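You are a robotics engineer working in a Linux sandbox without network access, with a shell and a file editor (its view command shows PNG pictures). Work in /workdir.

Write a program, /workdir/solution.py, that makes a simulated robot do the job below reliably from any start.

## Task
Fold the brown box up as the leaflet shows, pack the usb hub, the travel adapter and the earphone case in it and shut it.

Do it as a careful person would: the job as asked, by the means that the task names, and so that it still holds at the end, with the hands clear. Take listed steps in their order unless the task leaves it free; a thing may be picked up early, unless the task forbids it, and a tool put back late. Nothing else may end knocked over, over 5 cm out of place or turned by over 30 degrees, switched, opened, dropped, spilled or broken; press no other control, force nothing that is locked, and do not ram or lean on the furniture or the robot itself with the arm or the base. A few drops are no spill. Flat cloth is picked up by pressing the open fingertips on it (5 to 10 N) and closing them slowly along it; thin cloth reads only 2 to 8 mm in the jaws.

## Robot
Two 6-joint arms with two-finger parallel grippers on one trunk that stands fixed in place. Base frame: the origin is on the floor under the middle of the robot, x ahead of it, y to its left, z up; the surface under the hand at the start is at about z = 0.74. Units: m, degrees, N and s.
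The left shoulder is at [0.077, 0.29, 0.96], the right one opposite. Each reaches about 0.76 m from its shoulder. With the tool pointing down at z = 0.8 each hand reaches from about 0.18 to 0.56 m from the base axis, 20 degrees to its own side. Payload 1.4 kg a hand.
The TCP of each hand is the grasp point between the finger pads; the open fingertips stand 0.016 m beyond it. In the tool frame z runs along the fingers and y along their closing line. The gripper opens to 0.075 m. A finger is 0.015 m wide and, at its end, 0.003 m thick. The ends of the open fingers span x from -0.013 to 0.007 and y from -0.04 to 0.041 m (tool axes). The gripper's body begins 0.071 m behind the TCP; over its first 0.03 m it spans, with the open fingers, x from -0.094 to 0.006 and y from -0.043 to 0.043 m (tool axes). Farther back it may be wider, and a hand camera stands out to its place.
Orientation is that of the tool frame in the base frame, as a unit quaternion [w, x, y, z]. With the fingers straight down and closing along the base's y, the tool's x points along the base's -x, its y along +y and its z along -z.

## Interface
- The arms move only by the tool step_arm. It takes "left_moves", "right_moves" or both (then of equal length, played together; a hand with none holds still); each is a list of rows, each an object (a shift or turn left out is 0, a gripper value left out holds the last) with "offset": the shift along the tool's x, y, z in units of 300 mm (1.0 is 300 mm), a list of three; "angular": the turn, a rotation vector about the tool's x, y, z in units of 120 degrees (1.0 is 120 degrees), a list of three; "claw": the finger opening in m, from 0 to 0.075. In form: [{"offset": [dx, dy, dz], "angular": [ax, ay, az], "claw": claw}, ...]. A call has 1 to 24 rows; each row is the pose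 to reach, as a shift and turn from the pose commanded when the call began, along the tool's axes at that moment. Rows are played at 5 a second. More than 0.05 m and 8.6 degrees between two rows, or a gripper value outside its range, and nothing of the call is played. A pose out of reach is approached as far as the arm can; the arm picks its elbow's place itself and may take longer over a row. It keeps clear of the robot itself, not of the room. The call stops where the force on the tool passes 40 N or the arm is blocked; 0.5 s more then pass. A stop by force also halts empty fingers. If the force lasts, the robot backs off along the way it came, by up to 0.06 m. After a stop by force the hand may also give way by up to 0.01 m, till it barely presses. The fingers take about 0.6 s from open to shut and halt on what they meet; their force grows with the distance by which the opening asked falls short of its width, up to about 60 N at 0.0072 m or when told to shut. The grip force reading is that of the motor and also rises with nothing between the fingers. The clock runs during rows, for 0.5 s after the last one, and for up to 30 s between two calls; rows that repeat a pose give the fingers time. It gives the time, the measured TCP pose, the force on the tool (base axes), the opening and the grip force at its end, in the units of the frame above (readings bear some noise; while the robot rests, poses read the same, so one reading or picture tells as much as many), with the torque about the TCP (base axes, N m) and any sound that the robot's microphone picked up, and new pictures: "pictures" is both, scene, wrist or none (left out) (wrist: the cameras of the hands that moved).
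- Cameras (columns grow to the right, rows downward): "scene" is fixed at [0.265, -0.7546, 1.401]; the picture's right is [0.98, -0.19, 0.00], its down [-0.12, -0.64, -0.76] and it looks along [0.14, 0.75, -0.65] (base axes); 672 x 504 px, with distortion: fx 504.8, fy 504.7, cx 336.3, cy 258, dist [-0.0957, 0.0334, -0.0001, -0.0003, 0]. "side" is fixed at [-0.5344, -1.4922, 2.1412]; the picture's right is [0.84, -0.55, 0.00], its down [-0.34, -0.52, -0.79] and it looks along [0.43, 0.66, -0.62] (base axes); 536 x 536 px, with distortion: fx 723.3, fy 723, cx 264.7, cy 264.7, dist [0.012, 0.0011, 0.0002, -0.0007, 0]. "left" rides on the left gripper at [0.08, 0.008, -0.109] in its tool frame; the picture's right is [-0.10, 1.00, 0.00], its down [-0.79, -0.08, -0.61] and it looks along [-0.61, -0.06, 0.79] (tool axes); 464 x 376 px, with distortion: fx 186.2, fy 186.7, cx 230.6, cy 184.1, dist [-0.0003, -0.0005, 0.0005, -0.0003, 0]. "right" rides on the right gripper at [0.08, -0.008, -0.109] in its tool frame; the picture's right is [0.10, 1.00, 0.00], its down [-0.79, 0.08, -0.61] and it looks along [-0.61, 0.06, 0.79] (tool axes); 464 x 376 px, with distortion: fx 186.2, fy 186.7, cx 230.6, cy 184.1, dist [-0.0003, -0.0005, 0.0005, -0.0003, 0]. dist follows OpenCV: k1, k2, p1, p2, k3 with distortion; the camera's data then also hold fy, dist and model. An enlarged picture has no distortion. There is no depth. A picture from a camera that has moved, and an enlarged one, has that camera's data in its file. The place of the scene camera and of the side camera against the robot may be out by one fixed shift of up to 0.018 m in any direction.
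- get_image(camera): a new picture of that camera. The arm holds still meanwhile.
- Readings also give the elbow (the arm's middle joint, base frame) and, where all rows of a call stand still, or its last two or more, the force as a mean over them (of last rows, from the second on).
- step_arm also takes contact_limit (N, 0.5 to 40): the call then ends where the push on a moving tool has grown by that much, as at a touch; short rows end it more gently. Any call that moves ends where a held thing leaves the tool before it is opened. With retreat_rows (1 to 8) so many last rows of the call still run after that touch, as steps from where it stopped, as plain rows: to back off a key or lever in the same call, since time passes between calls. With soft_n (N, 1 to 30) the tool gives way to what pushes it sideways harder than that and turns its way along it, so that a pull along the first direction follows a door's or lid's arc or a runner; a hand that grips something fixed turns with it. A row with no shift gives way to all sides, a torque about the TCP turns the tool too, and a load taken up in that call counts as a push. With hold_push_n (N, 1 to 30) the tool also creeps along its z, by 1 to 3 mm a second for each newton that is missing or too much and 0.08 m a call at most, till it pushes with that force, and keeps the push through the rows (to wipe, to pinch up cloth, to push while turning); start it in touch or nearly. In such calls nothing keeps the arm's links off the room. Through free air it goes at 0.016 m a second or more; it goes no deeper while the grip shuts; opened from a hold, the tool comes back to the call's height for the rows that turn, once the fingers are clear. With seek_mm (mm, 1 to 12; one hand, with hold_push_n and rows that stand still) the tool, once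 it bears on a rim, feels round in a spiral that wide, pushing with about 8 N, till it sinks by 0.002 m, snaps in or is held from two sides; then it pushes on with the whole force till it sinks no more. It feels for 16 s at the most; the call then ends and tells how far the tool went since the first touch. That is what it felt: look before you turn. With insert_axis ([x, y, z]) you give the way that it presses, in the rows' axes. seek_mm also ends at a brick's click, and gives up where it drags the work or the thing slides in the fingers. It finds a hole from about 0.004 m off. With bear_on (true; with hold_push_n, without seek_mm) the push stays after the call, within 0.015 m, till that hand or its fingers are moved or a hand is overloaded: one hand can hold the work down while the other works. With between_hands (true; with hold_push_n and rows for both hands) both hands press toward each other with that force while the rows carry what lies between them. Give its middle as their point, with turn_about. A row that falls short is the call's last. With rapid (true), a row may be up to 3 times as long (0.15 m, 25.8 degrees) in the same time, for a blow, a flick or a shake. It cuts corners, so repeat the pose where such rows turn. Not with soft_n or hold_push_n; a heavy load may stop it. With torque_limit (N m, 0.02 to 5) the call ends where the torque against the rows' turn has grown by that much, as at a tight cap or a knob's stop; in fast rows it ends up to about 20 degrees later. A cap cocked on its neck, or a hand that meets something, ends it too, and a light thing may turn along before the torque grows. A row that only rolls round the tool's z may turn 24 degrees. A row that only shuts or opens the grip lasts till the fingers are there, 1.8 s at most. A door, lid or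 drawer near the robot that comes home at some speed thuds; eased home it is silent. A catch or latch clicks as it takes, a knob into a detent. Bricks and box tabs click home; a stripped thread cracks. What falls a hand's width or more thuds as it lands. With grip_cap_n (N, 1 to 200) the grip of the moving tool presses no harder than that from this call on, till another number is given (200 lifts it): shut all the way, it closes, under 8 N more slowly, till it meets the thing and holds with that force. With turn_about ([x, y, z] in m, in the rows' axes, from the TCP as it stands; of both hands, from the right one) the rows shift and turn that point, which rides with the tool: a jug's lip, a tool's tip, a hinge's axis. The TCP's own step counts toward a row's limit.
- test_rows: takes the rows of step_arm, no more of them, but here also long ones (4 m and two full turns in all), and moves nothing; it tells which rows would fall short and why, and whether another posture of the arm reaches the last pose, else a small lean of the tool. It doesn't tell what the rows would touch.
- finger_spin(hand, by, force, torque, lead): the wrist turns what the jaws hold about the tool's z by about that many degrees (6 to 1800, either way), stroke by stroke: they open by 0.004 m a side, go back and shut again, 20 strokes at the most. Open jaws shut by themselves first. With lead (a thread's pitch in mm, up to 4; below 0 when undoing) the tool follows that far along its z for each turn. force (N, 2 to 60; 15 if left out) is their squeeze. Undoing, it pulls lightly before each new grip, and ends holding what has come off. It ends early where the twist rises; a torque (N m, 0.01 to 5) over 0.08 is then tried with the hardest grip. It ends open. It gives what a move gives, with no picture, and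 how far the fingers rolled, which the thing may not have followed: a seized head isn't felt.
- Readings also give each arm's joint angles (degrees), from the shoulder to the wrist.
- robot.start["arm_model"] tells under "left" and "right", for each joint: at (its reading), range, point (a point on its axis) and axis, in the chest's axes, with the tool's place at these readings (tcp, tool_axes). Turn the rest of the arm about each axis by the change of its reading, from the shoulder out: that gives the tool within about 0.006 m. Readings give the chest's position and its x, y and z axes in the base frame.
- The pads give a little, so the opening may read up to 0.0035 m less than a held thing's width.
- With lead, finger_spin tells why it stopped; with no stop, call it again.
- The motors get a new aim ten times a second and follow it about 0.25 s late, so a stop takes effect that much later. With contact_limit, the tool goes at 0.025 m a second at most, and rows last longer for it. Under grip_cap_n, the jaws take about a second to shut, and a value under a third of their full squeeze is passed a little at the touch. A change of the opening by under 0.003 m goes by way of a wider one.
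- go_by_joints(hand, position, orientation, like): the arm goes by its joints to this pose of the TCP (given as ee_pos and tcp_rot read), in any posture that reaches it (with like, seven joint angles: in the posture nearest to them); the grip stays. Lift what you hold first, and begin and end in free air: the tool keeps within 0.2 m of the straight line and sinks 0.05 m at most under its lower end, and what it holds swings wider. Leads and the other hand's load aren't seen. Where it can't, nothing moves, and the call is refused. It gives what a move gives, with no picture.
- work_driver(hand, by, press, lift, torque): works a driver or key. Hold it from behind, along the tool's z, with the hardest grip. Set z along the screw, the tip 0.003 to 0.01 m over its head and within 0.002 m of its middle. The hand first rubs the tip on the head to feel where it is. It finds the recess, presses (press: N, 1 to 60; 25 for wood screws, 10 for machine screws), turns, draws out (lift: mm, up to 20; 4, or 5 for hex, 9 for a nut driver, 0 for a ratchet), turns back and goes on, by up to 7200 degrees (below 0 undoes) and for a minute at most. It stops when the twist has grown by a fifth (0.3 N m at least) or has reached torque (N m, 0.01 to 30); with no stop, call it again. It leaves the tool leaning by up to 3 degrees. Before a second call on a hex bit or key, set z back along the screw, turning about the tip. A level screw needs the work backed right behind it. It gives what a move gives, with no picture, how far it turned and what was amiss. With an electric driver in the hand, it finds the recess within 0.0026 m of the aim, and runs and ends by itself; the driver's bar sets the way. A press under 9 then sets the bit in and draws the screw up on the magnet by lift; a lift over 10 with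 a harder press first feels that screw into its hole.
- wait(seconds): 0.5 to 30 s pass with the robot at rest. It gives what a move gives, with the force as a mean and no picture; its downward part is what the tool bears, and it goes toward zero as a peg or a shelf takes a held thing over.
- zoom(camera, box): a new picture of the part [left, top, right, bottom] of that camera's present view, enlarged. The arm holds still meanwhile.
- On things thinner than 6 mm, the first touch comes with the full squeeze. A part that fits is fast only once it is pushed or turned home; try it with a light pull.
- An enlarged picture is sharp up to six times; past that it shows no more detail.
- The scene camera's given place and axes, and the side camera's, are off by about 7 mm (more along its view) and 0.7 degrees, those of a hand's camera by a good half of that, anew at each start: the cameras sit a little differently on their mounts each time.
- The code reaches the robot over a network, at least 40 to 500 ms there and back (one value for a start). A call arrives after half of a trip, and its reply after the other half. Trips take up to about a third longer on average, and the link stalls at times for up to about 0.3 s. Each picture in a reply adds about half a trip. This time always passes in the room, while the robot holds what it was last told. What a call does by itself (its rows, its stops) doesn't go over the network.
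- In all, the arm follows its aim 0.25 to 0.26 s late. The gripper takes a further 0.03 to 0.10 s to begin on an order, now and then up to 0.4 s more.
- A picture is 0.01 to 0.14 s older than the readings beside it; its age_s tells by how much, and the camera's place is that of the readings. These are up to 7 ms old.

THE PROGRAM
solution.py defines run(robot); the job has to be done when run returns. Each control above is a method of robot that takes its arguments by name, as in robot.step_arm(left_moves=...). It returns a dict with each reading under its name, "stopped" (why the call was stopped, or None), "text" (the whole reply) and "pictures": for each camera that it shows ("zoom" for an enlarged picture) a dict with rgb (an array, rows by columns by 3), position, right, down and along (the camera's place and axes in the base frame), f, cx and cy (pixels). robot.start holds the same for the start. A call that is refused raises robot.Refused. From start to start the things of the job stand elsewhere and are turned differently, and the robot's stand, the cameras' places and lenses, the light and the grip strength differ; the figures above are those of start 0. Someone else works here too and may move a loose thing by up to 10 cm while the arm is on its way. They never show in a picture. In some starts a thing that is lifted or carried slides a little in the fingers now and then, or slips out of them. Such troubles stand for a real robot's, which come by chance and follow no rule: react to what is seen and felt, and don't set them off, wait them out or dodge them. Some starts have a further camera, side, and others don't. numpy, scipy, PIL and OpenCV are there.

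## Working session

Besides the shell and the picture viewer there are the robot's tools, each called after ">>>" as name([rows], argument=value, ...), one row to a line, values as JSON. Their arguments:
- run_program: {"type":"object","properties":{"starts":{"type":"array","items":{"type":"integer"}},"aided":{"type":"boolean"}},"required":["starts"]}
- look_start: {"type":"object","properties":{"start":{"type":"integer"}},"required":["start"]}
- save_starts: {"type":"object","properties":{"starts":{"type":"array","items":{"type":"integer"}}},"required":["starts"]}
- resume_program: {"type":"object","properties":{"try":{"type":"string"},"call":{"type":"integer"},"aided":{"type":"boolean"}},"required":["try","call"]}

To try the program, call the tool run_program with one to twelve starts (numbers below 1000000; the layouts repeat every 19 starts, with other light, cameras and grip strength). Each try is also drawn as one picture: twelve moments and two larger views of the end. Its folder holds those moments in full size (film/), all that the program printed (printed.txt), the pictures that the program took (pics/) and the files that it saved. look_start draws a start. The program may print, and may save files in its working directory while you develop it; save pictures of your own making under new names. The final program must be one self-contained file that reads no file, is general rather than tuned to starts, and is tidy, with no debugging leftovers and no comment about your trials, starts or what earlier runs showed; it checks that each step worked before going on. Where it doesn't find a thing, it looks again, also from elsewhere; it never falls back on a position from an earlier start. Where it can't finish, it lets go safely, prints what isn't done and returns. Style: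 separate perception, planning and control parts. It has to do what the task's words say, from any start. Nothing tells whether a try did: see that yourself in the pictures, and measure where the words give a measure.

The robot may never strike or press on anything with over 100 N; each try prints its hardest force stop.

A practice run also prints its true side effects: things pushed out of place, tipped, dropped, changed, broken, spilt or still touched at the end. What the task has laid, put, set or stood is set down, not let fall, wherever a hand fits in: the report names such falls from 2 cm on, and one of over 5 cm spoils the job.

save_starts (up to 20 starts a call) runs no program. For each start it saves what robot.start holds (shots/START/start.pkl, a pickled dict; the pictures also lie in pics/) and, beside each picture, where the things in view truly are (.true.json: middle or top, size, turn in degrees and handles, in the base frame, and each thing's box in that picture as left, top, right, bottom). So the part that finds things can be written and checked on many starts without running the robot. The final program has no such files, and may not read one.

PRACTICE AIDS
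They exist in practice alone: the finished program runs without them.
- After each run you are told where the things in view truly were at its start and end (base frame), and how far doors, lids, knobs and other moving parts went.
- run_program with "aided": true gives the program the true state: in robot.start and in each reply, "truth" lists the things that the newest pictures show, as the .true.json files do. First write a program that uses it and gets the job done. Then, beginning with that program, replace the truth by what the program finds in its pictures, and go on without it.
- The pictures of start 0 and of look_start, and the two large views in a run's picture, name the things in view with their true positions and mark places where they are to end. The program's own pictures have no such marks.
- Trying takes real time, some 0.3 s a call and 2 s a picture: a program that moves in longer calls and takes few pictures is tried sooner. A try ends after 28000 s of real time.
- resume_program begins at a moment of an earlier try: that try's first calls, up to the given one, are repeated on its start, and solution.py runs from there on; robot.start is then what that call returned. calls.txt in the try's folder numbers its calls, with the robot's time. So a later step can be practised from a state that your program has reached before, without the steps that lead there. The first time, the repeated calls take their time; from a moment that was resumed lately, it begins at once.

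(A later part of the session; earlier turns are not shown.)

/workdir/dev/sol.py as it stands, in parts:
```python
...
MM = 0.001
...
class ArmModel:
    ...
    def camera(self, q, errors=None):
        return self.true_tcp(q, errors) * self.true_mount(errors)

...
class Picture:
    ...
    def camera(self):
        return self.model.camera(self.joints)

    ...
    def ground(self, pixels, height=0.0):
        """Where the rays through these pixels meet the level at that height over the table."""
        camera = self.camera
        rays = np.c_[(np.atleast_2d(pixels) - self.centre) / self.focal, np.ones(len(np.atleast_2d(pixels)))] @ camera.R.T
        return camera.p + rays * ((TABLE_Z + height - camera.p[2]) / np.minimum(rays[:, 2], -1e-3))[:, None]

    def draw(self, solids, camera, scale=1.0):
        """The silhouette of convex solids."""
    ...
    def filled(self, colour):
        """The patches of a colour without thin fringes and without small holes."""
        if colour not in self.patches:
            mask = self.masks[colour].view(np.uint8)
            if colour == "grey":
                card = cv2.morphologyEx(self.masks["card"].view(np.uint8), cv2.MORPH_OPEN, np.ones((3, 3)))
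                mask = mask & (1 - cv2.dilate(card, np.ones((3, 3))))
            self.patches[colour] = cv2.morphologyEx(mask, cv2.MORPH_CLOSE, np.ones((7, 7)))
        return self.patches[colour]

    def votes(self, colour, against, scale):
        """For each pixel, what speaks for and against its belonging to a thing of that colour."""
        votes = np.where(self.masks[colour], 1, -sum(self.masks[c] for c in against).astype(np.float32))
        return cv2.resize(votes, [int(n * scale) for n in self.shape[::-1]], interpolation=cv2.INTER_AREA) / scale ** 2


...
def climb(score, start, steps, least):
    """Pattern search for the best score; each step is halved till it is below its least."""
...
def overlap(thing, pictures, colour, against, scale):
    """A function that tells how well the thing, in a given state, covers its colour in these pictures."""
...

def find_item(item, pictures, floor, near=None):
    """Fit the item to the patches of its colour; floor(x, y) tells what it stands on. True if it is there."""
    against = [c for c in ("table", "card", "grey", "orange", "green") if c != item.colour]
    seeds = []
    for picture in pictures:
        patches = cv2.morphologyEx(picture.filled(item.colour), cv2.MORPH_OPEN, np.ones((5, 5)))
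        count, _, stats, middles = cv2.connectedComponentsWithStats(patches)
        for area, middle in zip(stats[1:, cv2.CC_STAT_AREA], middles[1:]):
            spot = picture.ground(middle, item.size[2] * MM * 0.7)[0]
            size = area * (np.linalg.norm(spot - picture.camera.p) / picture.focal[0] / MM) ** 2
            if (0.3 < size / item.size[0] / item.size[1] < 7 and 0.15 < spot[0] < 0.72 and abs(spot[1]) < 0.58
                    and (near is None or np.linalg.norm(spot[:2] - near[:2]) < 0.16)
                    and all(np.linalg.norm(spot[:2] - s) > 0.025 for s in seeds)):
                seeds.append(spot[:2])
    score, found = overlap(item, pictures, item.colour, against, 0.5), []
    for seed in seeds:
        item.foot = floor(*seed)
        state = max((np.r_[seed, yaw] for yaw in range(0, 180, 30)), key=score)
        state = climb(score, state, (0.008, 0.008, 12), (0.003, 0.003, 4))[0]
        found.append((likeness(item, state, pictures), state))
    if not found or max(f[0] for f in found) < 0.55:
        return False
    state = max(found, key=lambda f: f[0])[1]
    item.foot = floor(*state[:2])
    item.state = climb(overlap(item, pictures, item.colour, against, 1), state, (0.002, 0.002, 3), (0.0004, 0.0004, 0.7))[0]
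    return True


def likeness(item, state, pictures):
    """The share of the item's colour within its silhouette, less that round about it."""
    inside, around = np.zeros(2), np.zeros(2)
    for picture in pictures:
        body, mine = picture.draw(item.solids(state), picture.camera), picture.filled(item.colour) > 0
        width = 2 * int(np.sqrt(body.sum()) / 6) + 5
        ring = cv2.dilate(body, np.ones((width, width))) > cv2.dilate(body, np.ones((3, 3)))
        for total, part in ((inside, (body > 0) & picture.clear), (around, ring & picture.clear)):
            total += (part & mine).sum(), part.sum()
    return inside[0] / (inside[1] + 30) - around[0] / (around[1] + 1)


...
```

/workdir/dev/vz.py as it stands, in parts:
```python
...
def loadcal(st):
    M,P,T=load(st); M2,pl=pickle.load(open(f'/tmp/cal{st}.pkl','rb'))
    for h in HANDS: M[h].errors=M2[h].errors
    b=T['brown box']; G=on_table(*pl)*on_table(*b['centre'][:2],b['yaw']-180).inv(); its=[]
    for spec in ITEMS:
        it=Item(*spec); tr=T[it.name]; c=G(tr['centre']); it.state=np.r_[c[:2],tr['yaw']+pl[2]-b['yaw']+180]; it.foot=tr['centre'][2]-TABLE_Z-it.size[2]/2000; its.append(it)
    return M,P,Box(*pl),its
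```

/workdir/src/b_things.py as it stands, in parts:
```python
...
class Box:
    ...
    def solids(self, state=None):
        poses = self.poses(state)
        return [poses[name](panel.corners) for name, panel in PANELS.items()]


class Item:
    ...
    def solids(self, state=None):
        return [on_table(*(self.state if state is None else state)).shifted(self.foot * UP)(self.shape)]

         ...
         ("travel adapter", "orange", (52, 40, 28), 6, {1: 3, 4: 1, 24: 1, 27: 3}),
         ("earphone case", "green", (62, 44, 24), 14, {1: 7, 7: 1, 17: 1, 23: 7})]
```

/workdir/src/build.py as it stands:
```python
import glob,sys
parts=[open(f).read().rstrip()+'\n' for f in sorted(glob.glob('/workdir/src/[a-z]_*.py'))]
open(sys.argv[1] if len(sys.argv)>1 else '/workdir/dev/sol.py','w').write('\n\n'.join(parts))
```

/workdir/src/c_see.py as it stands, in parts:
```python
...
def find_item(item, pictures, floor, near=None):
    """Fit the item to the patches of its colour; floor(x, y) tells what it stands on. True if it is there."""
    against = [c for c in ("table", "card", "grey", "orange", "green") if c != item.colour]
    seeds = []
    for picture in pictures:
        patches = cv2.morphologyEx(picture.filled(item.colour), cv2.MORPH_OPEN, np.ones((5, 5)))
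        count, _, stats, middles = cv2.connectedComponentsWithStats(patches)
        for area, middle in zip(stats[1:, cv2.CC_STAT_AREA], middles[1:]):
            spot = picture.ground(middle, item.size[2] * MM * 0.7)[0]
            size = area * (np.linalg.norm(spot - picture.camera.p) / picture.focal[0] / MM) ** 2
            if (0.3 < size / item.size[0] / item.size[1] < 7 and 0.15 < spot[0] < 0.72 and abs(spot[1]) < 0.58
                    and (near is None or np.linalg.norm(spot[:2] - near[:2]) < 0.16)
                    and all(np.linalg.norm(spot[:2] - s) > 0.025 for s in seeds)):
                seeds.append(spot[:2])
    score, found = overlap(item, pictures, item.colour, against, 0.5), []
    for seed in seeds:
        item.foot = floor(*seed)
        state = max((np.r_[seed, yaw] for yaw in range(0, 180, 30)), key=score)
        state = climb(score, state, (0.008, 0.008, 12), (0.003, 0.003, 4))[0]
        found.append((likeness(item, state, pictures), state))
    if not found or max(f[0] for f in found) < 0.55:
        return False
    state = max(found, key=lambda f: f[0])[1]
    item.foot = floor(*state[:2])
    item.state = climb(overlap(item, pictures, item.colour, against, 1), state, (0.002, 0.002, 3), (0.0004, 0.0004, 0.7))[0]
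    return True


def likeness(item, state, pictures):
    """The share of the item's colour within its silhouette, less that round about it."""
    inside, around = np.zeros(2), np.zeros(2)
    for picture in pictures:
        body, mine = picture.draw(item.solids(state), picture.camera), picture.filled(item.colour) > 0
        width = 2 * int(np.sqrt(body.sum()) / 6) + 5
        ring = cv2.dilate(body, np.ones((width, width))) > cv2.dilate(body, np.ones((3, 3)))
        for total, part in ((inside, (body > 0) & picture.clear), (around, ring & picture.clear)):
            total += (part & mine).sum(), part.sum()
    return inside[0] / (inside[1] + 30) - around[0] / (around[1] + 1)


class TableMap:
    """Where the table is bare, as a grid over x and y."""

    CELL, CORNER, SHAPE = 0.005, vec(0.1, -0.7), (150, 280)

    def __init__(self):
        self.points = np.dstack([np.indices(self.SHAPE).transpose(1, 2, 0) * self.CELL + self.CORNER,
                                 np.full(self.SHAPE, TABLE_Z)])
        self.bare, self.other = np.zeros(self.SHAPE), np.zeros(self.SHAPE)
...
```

View /workdir/pics/m.png

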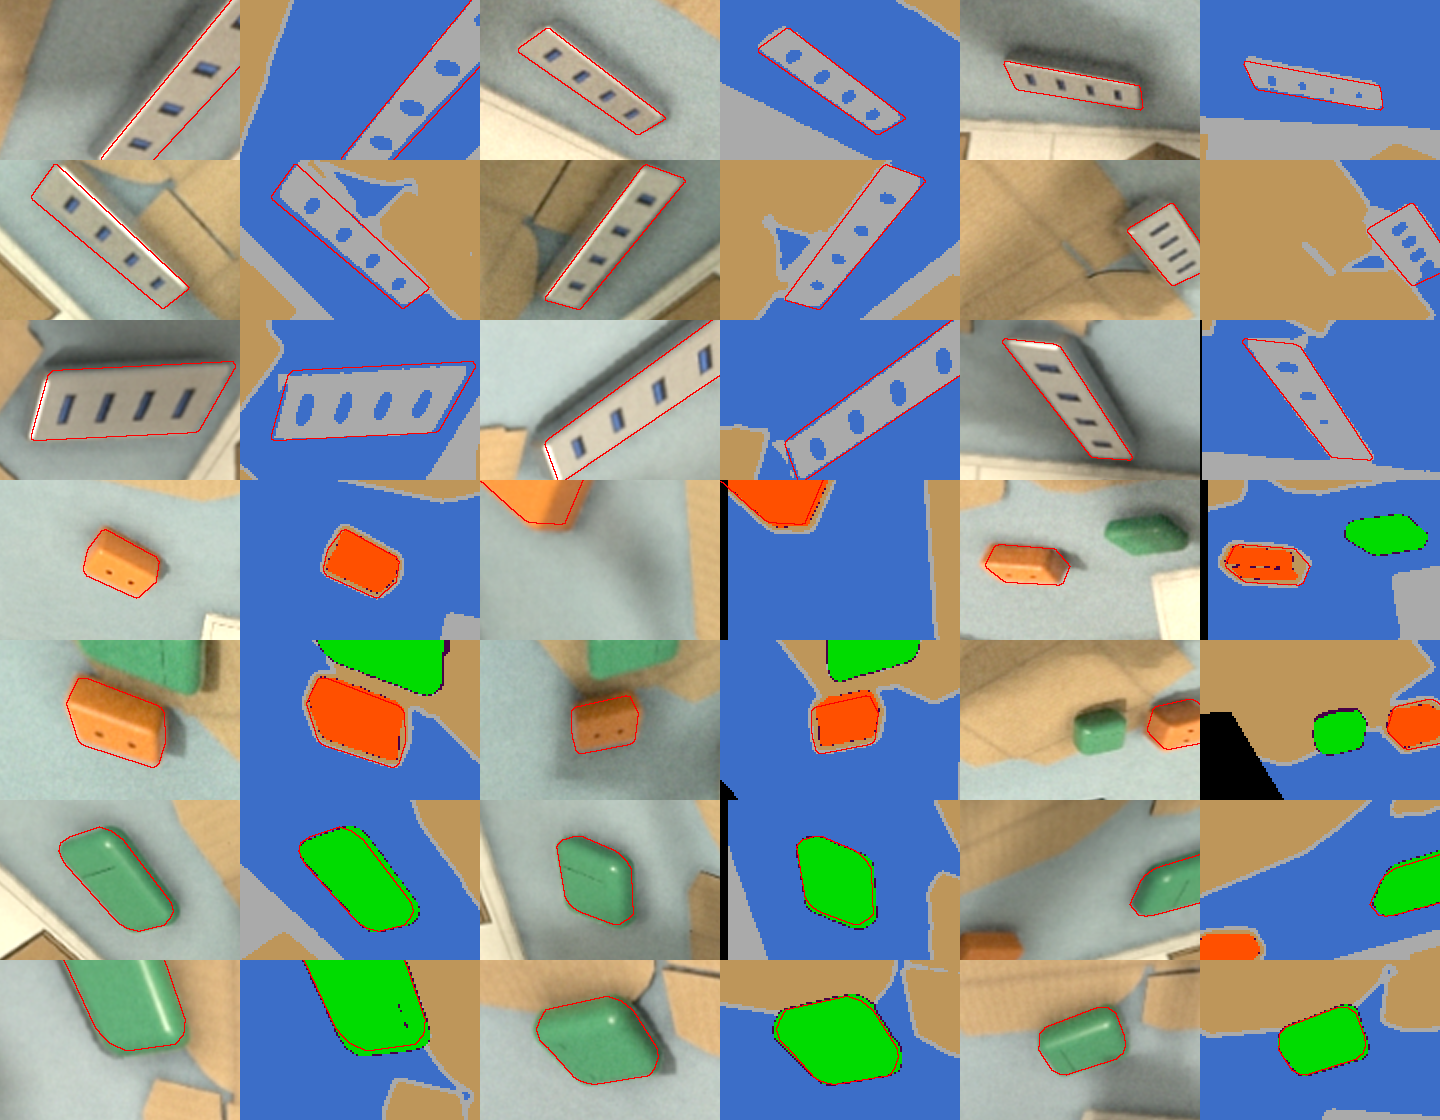

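```bash
cd /workdir; python - <<'E'
s=open('src/b_things.py').read()
s=s.replace('(62, 44, 24), 14, {1: 7, 7: 1, 17: 1, 23: 7})','(62, 44, 24), 13, {1: 6, 6: 0, 18: 0, 23: 6})')
open('src/b_things.py','w').write(s)
s=open('src/c_see.py').read()
s=s.replace('''        votes = np.where(self.masks[colour], 1, -sum(self.masks[c] for c in against).astype(np.float32))
''','''        mine = self.masks[colour] if colour == "card" else self.filled(colour)
        votes = np.where(mine, 1, -sum(self.masks[c] for c in against).astype(np.float32))
''')
s=s.replace('''            self.patches[colour] = cv2.morphologyEx(mask, cv2.MORPH_CLOSE, np.ones((7, 7)))
''','''            rims, nesting = cv2.findContours(cv2.morphologyEx(mask, cv2.MORPH_OPEN, np.ones((3, 3))),
                                             cv2.RETR_CCOMP, cv2.CHAIN_APPROX_SIMPLE)
            holes = [r for i, r in enumerate(rims) if nesting[0, i, 3] >= 0 and cv2.contourArea(r) < 500]
            mask = cv2.drawContours(mask.copy(), holes, -1, 1, cv2.FILLED)
            self.patches[colour] = cv2.morphologyEx(mask, cv2.MORPH_CLOSE, np.ones((5, 5)))
''')
i=s.index('def find_item'); j=s.index('def likeness')
s=s[:i]+'''def find_item(item, pictures, floor, near=None):
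    """Fit the item to the patches of its colour; floor(x, y) tells what it stands on. True if it is there."""
    against = [c for c in ("table", "card", "grey", "orange", "green") if c != item.colour]
    seeds = []
    for picture in pictures:
        patches = cv2.morphologyEx(picture.filled(item.colour), cv2.MORPH_OPEN, np.ones((5, 5)))
        _, _, stats, middles = cv2.connectedComponentsWithStats(patches)
        for area, middle in zip(stats[1:, cv2.CC_STAT_AREA], middles[1:]):
            spot = picture.ground(middle, item.shape[:, 2].mean())[0]
            size = area * ((spot - picture.camera.p) @ picture.camera.R[:, 2] / picture.focal[0] / MM) ** 2
            if (0.2 < size / item.size[0] / item.size[1] < 4 and 0.15 < spot[0] < 0.72 and abs(spot[1]) < 0.58
                    and (near is None or np.linalg.norm(spot[:2] - near[:2]) < 0.16)
                    and all(np.linalg.norm(spot[:2] - s) > 0.025 for s in seeds)):
                seeds.append(spot[:2])
    score, found, foot = overlap(item, pictures, item.colour, against, 0.5), [], item.foot
    for seed in seeds:
        item.foot = floor(*seed)
        state = max((np.r_[seed, yaw] for yaw in range(0, 180, 30)), key=score)
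        state = climb(score, state, (0.008, 0.008, 12), (0.003, 0.003, 4))[0]
        found.append((likeness(item, state, pictures), state))
    if not found or max(f[0] for f in found) < 0.6:
        item.foot = foot
        return False
    state = max(found, key=lambda f: f[0])[1]
    item.foot = floor(*state[:2])
    score = overlap(item, pictures, item.colour, against, 1)
    item.state = max((climb(score, state + (0, 0, turn), (0.002, 0.002, 10), (0.0004, 0.0004, 1))
                      for turn in (0, 60, 120)), key=lambda fit: fit[1])[0]
    return True


'''+s[j:]
open('src/c_see.py','w').write(s)
E
python src/build.py; cd dev; cat > t.py <<'E'
from vz import *
import sol
L=sol.likeness; log=[]
def spy(i,s,p):
    v=L(i,s,p); log.append((round(v,2),np.round(s[:2],2).tolist())); return v
sol.likeness=spy
for st in (1,3,4,9,12,14,16,17):
    M,P,box,its=loadcal(st)
    for it in its:
        tr=it.state.copy(); ft=it.foot; t=time.time(); log.clear()
        ok=find_item(it,P,lambda x,y:ft); e=it.state-tr
        o=f'{st} {it.name[:6]} {ok} {e[:2]*1000} {(e[2]+90)%180-90:.0f} t{time.time()-t:.1f} {sorted(log)[::-1][:3]}'
        for p in sorted(P,key=lambda p:-int((p.draw(it.solids(tr),p.camera)&p.clear).sum()))[:3]:
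            log.clear(); ok=find_item(it,[p],lambda x,y:ft,tr); e=it.state-tr; o+=f' | {int(ok)} {np.round(e[:2]*1000)} {(e[2]+90)%180-90:.0f}'
        print(o)
E
python t.py
```

```text
1 usb hu True [-1.95 -0.21] -0 t0.4 [(np.float64(0.71), [0.54, 0.06]), (np.float64(0.71), [0.54, 0.06]), (np.float64(0.58), [0.67, 0.03])] | 1 [-2. -0.] 2 | 1 [-2. -2.] 2 | 1 [-3. -1.] 1
1 travel True [-3.36  0.7 ] -1 t0.2 [(np.float64(0.76), [0.57, 0.19])] | 1 [-4.  1.] 3 | 1 [-2.  2.] -3 | 1 [ 0. -0.] -5
1 earpho True [0.32 1.97] -0 t0.2 [(np.float64(0.85), [0.55, -0.27])] | 1 [0. 1.] -1 | 1 [2. 3.] 2 | 1 [-1.  1.] -3
3 usb hu True [-4.15 -0.52] 1 t0.4 [(np.float64(0.73), [0.5, 0.24]), (np.float64(0.72), [0.5, 0.24]), (np.float64(0.57), [0.6, 0.33])] | 1 [-4. -0.] -1 | 1 [-4. -0.] -2 | 1 [-4. -1.] 1
3 travel True [-3.2   1.18] -0 t0.2 [(np.float64(0.83), [0.52, 0.14])] | 1 [-3. -0.] -4 | 1 [-2.  1.] 5 | 1 [-1. -1.] -6
3 earpho True [-2.97  0.54] -2 t0.2 [(np.float64(0.9), [0.53, 0.01]), (np.float64(0.9), [0.53, 0.01])] | 1 [-2.  1.] -3 | 1 [-4.  0.] -3 | 1 [-2.  0.] 3
4 usb hu True [-0.9 -0.8] -1 t0.4 [(np.float64(0.78), [0.59, 0.13]), (np.float64(0.52), [0.65, 0.25]), (np.float64(0.38), [0.43, -0.56])] | 1 [-0.  0.] -1 | 1 [-1. -1.] 1 | 1 [-0. -0.] 1
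4 travel True [-1.35 -0.18] 4 t0.2 [(np.float64(0.74), [0.61, -0.2])] | 1 [-1.  3.] 8 | 1 [-2. -0.] -0 | 1 [-2.  3.] -11
4 earpho True [-1.95  1.05] -0 t0.2 [(np.float64(0.89), [0.58, -0.06])] | 1 [-3.  1.] -0 | 1 [-2.  2.] -0 | 1 [-4.  0.] 1
9 usb hu True [-1.62 -0.35] -0 t0.3 [(np.float64(0.69), [0.52, 0.1]), (np.float64(0.47), [0.6, 0.15]), (np.float64(0.4), [0.61, -0.18])] | 1 [-4. -0.] -3 | 1 [-1.  1.] -3 | 0 [-1.  1.] -3
9 travel True [-1.77 -0.02] -1 t0.2 [(np.float64(0.82), [0.51, -0.04])] | 1 [-3.  0.] 1 | 1 [-3. -4.] 0 | 1 [0. 2.] -3
9 earpho True [-1.01  1.88] -1 t0.2 [(np.float64(0.89), [0.45, -0.26])] | 1 [1. 3.] 1 | 1 [-0.  3.] -2 | 1 [-0.  2.] -2
12 usb hu True [-2.95 -0.31] -2 t0.3 [(np.float64(0.72), [0.53, 0.19]), (np.float64(0.43), [0.15, -0.29]), (np.float64(0.3), [0.6, -0.09])] | 1 [-3. -2.] -3 | 1 [ 1. -1.] -12 | 1 [-2. -1.] -3
12 travel True [-1.64  1.35] 3 t0.3 [(np.float64(0.79), [0.54, -0.2])] | 1 [-2.  2.] 3 | 1 [4. 1.] 88 | 1 [-2.  1.] -3
12 earpho True [-1.96 -0.12] -0 t0.3 [(np.float64(0.89), [0.51, 0.05])] | 1 [-3.  0.] 3 | 1 [-2. -1.] -1 | 1 [-1. -2.] 0
14 usb hu True [-5.16 -1.12] -5 t0.4 [(np.float64(0.82), [0.54, -0.07]), (np.float64(0.81), [0.54, -0.07]), (np.float64(0.47), [0.63, -0.13])] | 1 [-5. -0.] -3 | 1 [-4. -1.] -5 | 1 [-5. -3.] -6
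14 travel True [-3.38  2.86] 9 t0.2 [(np.float64(0.76), [0.55, -0.28])] | 1 [-4.  1.] -9 | 1 [-7.  1.] 5 | 1 [-2.  1.] 9
14 earpho True [-1.92  1.25] 1 t0.3 [(np.float64(0.92), [0.48, -0.25]), (np.float64(0.9), [0.48, -0.25])] | 1 [-2.  1.] 1 | 1 [-2.  1.] 1 | 1 [-2.  2.] -0
16 usb hu True [-0.99 -0.55] 0 t0.4 [(np.float64(0.76), [0.5, 0.12]), (np.float64(0.4), [0.61, -0.01]), (np.float64(0.4), [0.61, -0.04])] | 1 [-1.  1.] -2 | 1 [-1.  0.] 4 | 1 [-2. -3.] 1
16 travel True [-1.49 -0.23] -2 t0.2 [(np.float64(0.82), [0.53, -0.01])] | 1 [-1.  5.] 0 | 1 [-3. -1.] -3 | 1 [-1.  0.] -8
16 earpho True [-0.31  0.67] -0 t0.2 [(np.float64(0.89), [0.5, -0.25])] | 1 [-1.  1.] -0 | 1 [-0.  0.] 1 | 1 [-1.  1.] -0
17 usb hu True [-2.29  0.24] 1 t0.6 [(np.float64(0.76), [0.54, 0.15]), (np.float64(0.55), [0.64, 0.29]), (np.float64(0.48), [0.62, -0.03])] | 1 [-1.  3.] 1 | 0 [-1.  3.] 1 | 0 [-1.  3.] 1
17 travel True [0.25 0.97] -1 t0.2 [(np.float64(0.8), [0.55, 0.06])] | 1 [-1. -1.] 1 | 1 [-2. -1.] -3 | 1 [-1. -0.] 1
17 earpho True [-2.5   2.14] 0 t0.2 [(np.float64(0.87), [0.53, -0.15])] | 1 [-2.  4.] 2 | 1 [-3.  3.] -2 | 1 [-2.  1.] -1
```

```bash
cd /workdir; python - <<'E'
s=open('src/c_see.py').read()
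i=s.index('def likeness'); j=s.index('class TableMap')
s=s[:i]+'''def likeness(item, state, pictures):
    """The share of the item's colour within its silhouette, less that round about it. The hub has blue ports."""
    inside, around, ports = np.zeros((3, 2))
    for picture in pictures:
        body, mine = picture.draw(item.solids(state), picture.camera), picture.filled(item.colour) > 0
        width = 2 * int(np.sqrt(body.sum()) / 6) + 7
        ring = cv2.dilate(body, np.ones((width, width))) > cv2.dilate(body, np.ones((5, 5)))
        for total, part, has in ((inside, body > 0, mine), (around, ring, mine),
                                 (ports, body > 0, mine & picture.masks["table"])):
            total += (part & picture.clear & has).sum(), (part & picture.clear).sum()
    blank = max(0.0, 0.3 - 10 * ports[0] / (ports[1] + 1)) if item.colour == "grey" else 0
    return inside[0] / (inside[1] + 30) - around[0] / (around[1] + 1) - blank


'''+s[j:]
s=s.replace("max(f[0] for f in found) < 0.6:","max(f[0] for f in found) < 0.55:")
open('src/c_see.py','w').write(s)
E
python src/build.py; cd dev; sed -i 's/for it in its:/for it in its[:1]:/; s/round(v,2)/round(float(v),2)/' t.py; python t.py
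```

```text
1 usb hu True [-1.97 -0.46] 2 t0.5 [(0.71, [0.54, 0.06]), (0.71, [0.54, 0.06]), (0.36, [0.67, 0.03])] | 1 [-2. -0.] 2 | 1 [-2. -2.] 2 | 1 [-3. -1.] 1
3 usb hu True [-4.15 -0.52] 1 t0.5 [(0.73, [0.5, 0.24]), (0.72, [0.5, 0.24]), (0.34, [0.6, 0.33])] | 1 [-4. -0.] -1 | 1 [-4. -0.] -2 | 1 [-4. -1.] 1
4 usb hu True [-0.9 -0.8] -1 t0.5 [(0.77, [0.59, 0.13]), (0.32, [0.65, 0.25]), (0.12, [0.43, -0.56])] | 1 [-0.  0.] -1 | 1 [-1. -1.] 1 | 1 [-0. -0.] 1
9 usb hu True [-1.62 -0.35] -0 t0.4 [(0.68, [0.52, 0.1]), (0.28, [0.6, 0.15]), (0.16, [0.61, -0.18])] | 1 [-4. -0.] -3 | 1 [-1.  1.] -3 | 0 [-1.  1.] -3
12 usb hu True [-2.95 -0.31] -2 t0.4 [(0.74, [0.53, 0.19]), (0.14, [0.15, -0.29]), (0.05, [0.6, -0.09])] | 1 [-3. -2.] -3 | 1 [ 1. -1.] -12 | 1 [-2. -1.] -3
14 usb hu True [-5.16 -1.12] -5 t0.3 [(0.85, [0.54, -0.07]), (0.85, [0.54, -0.07]), (0.23, [0.63, -0.13])] | 1 [-5. -0.] -3 | 1 [-4. -1.] -5 | 1 [-5. -3.] -6
16 usb hu True [-0.99 -0.55] 0 t0.4 [(0.76, [0.5, 0.12]), (0.17, [0.61, -0.01]), (0.16, [0.61, -0.04])] | 1 [-1.  1.] -2 | 1 [-1.  0.] 4 | 1 [-2. -3.] 1
17 usb hu True [-2.29  0.24] 1 t0.6 [(0.75, [0.54, 0.15]), (0.36, [0.58, 0.15]), (0.34, [0.64, 0.29])] | 1 [-1.  3.] 1 | 0 [-1.  3.] 1 | 0 [-1.  3.] 1
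```

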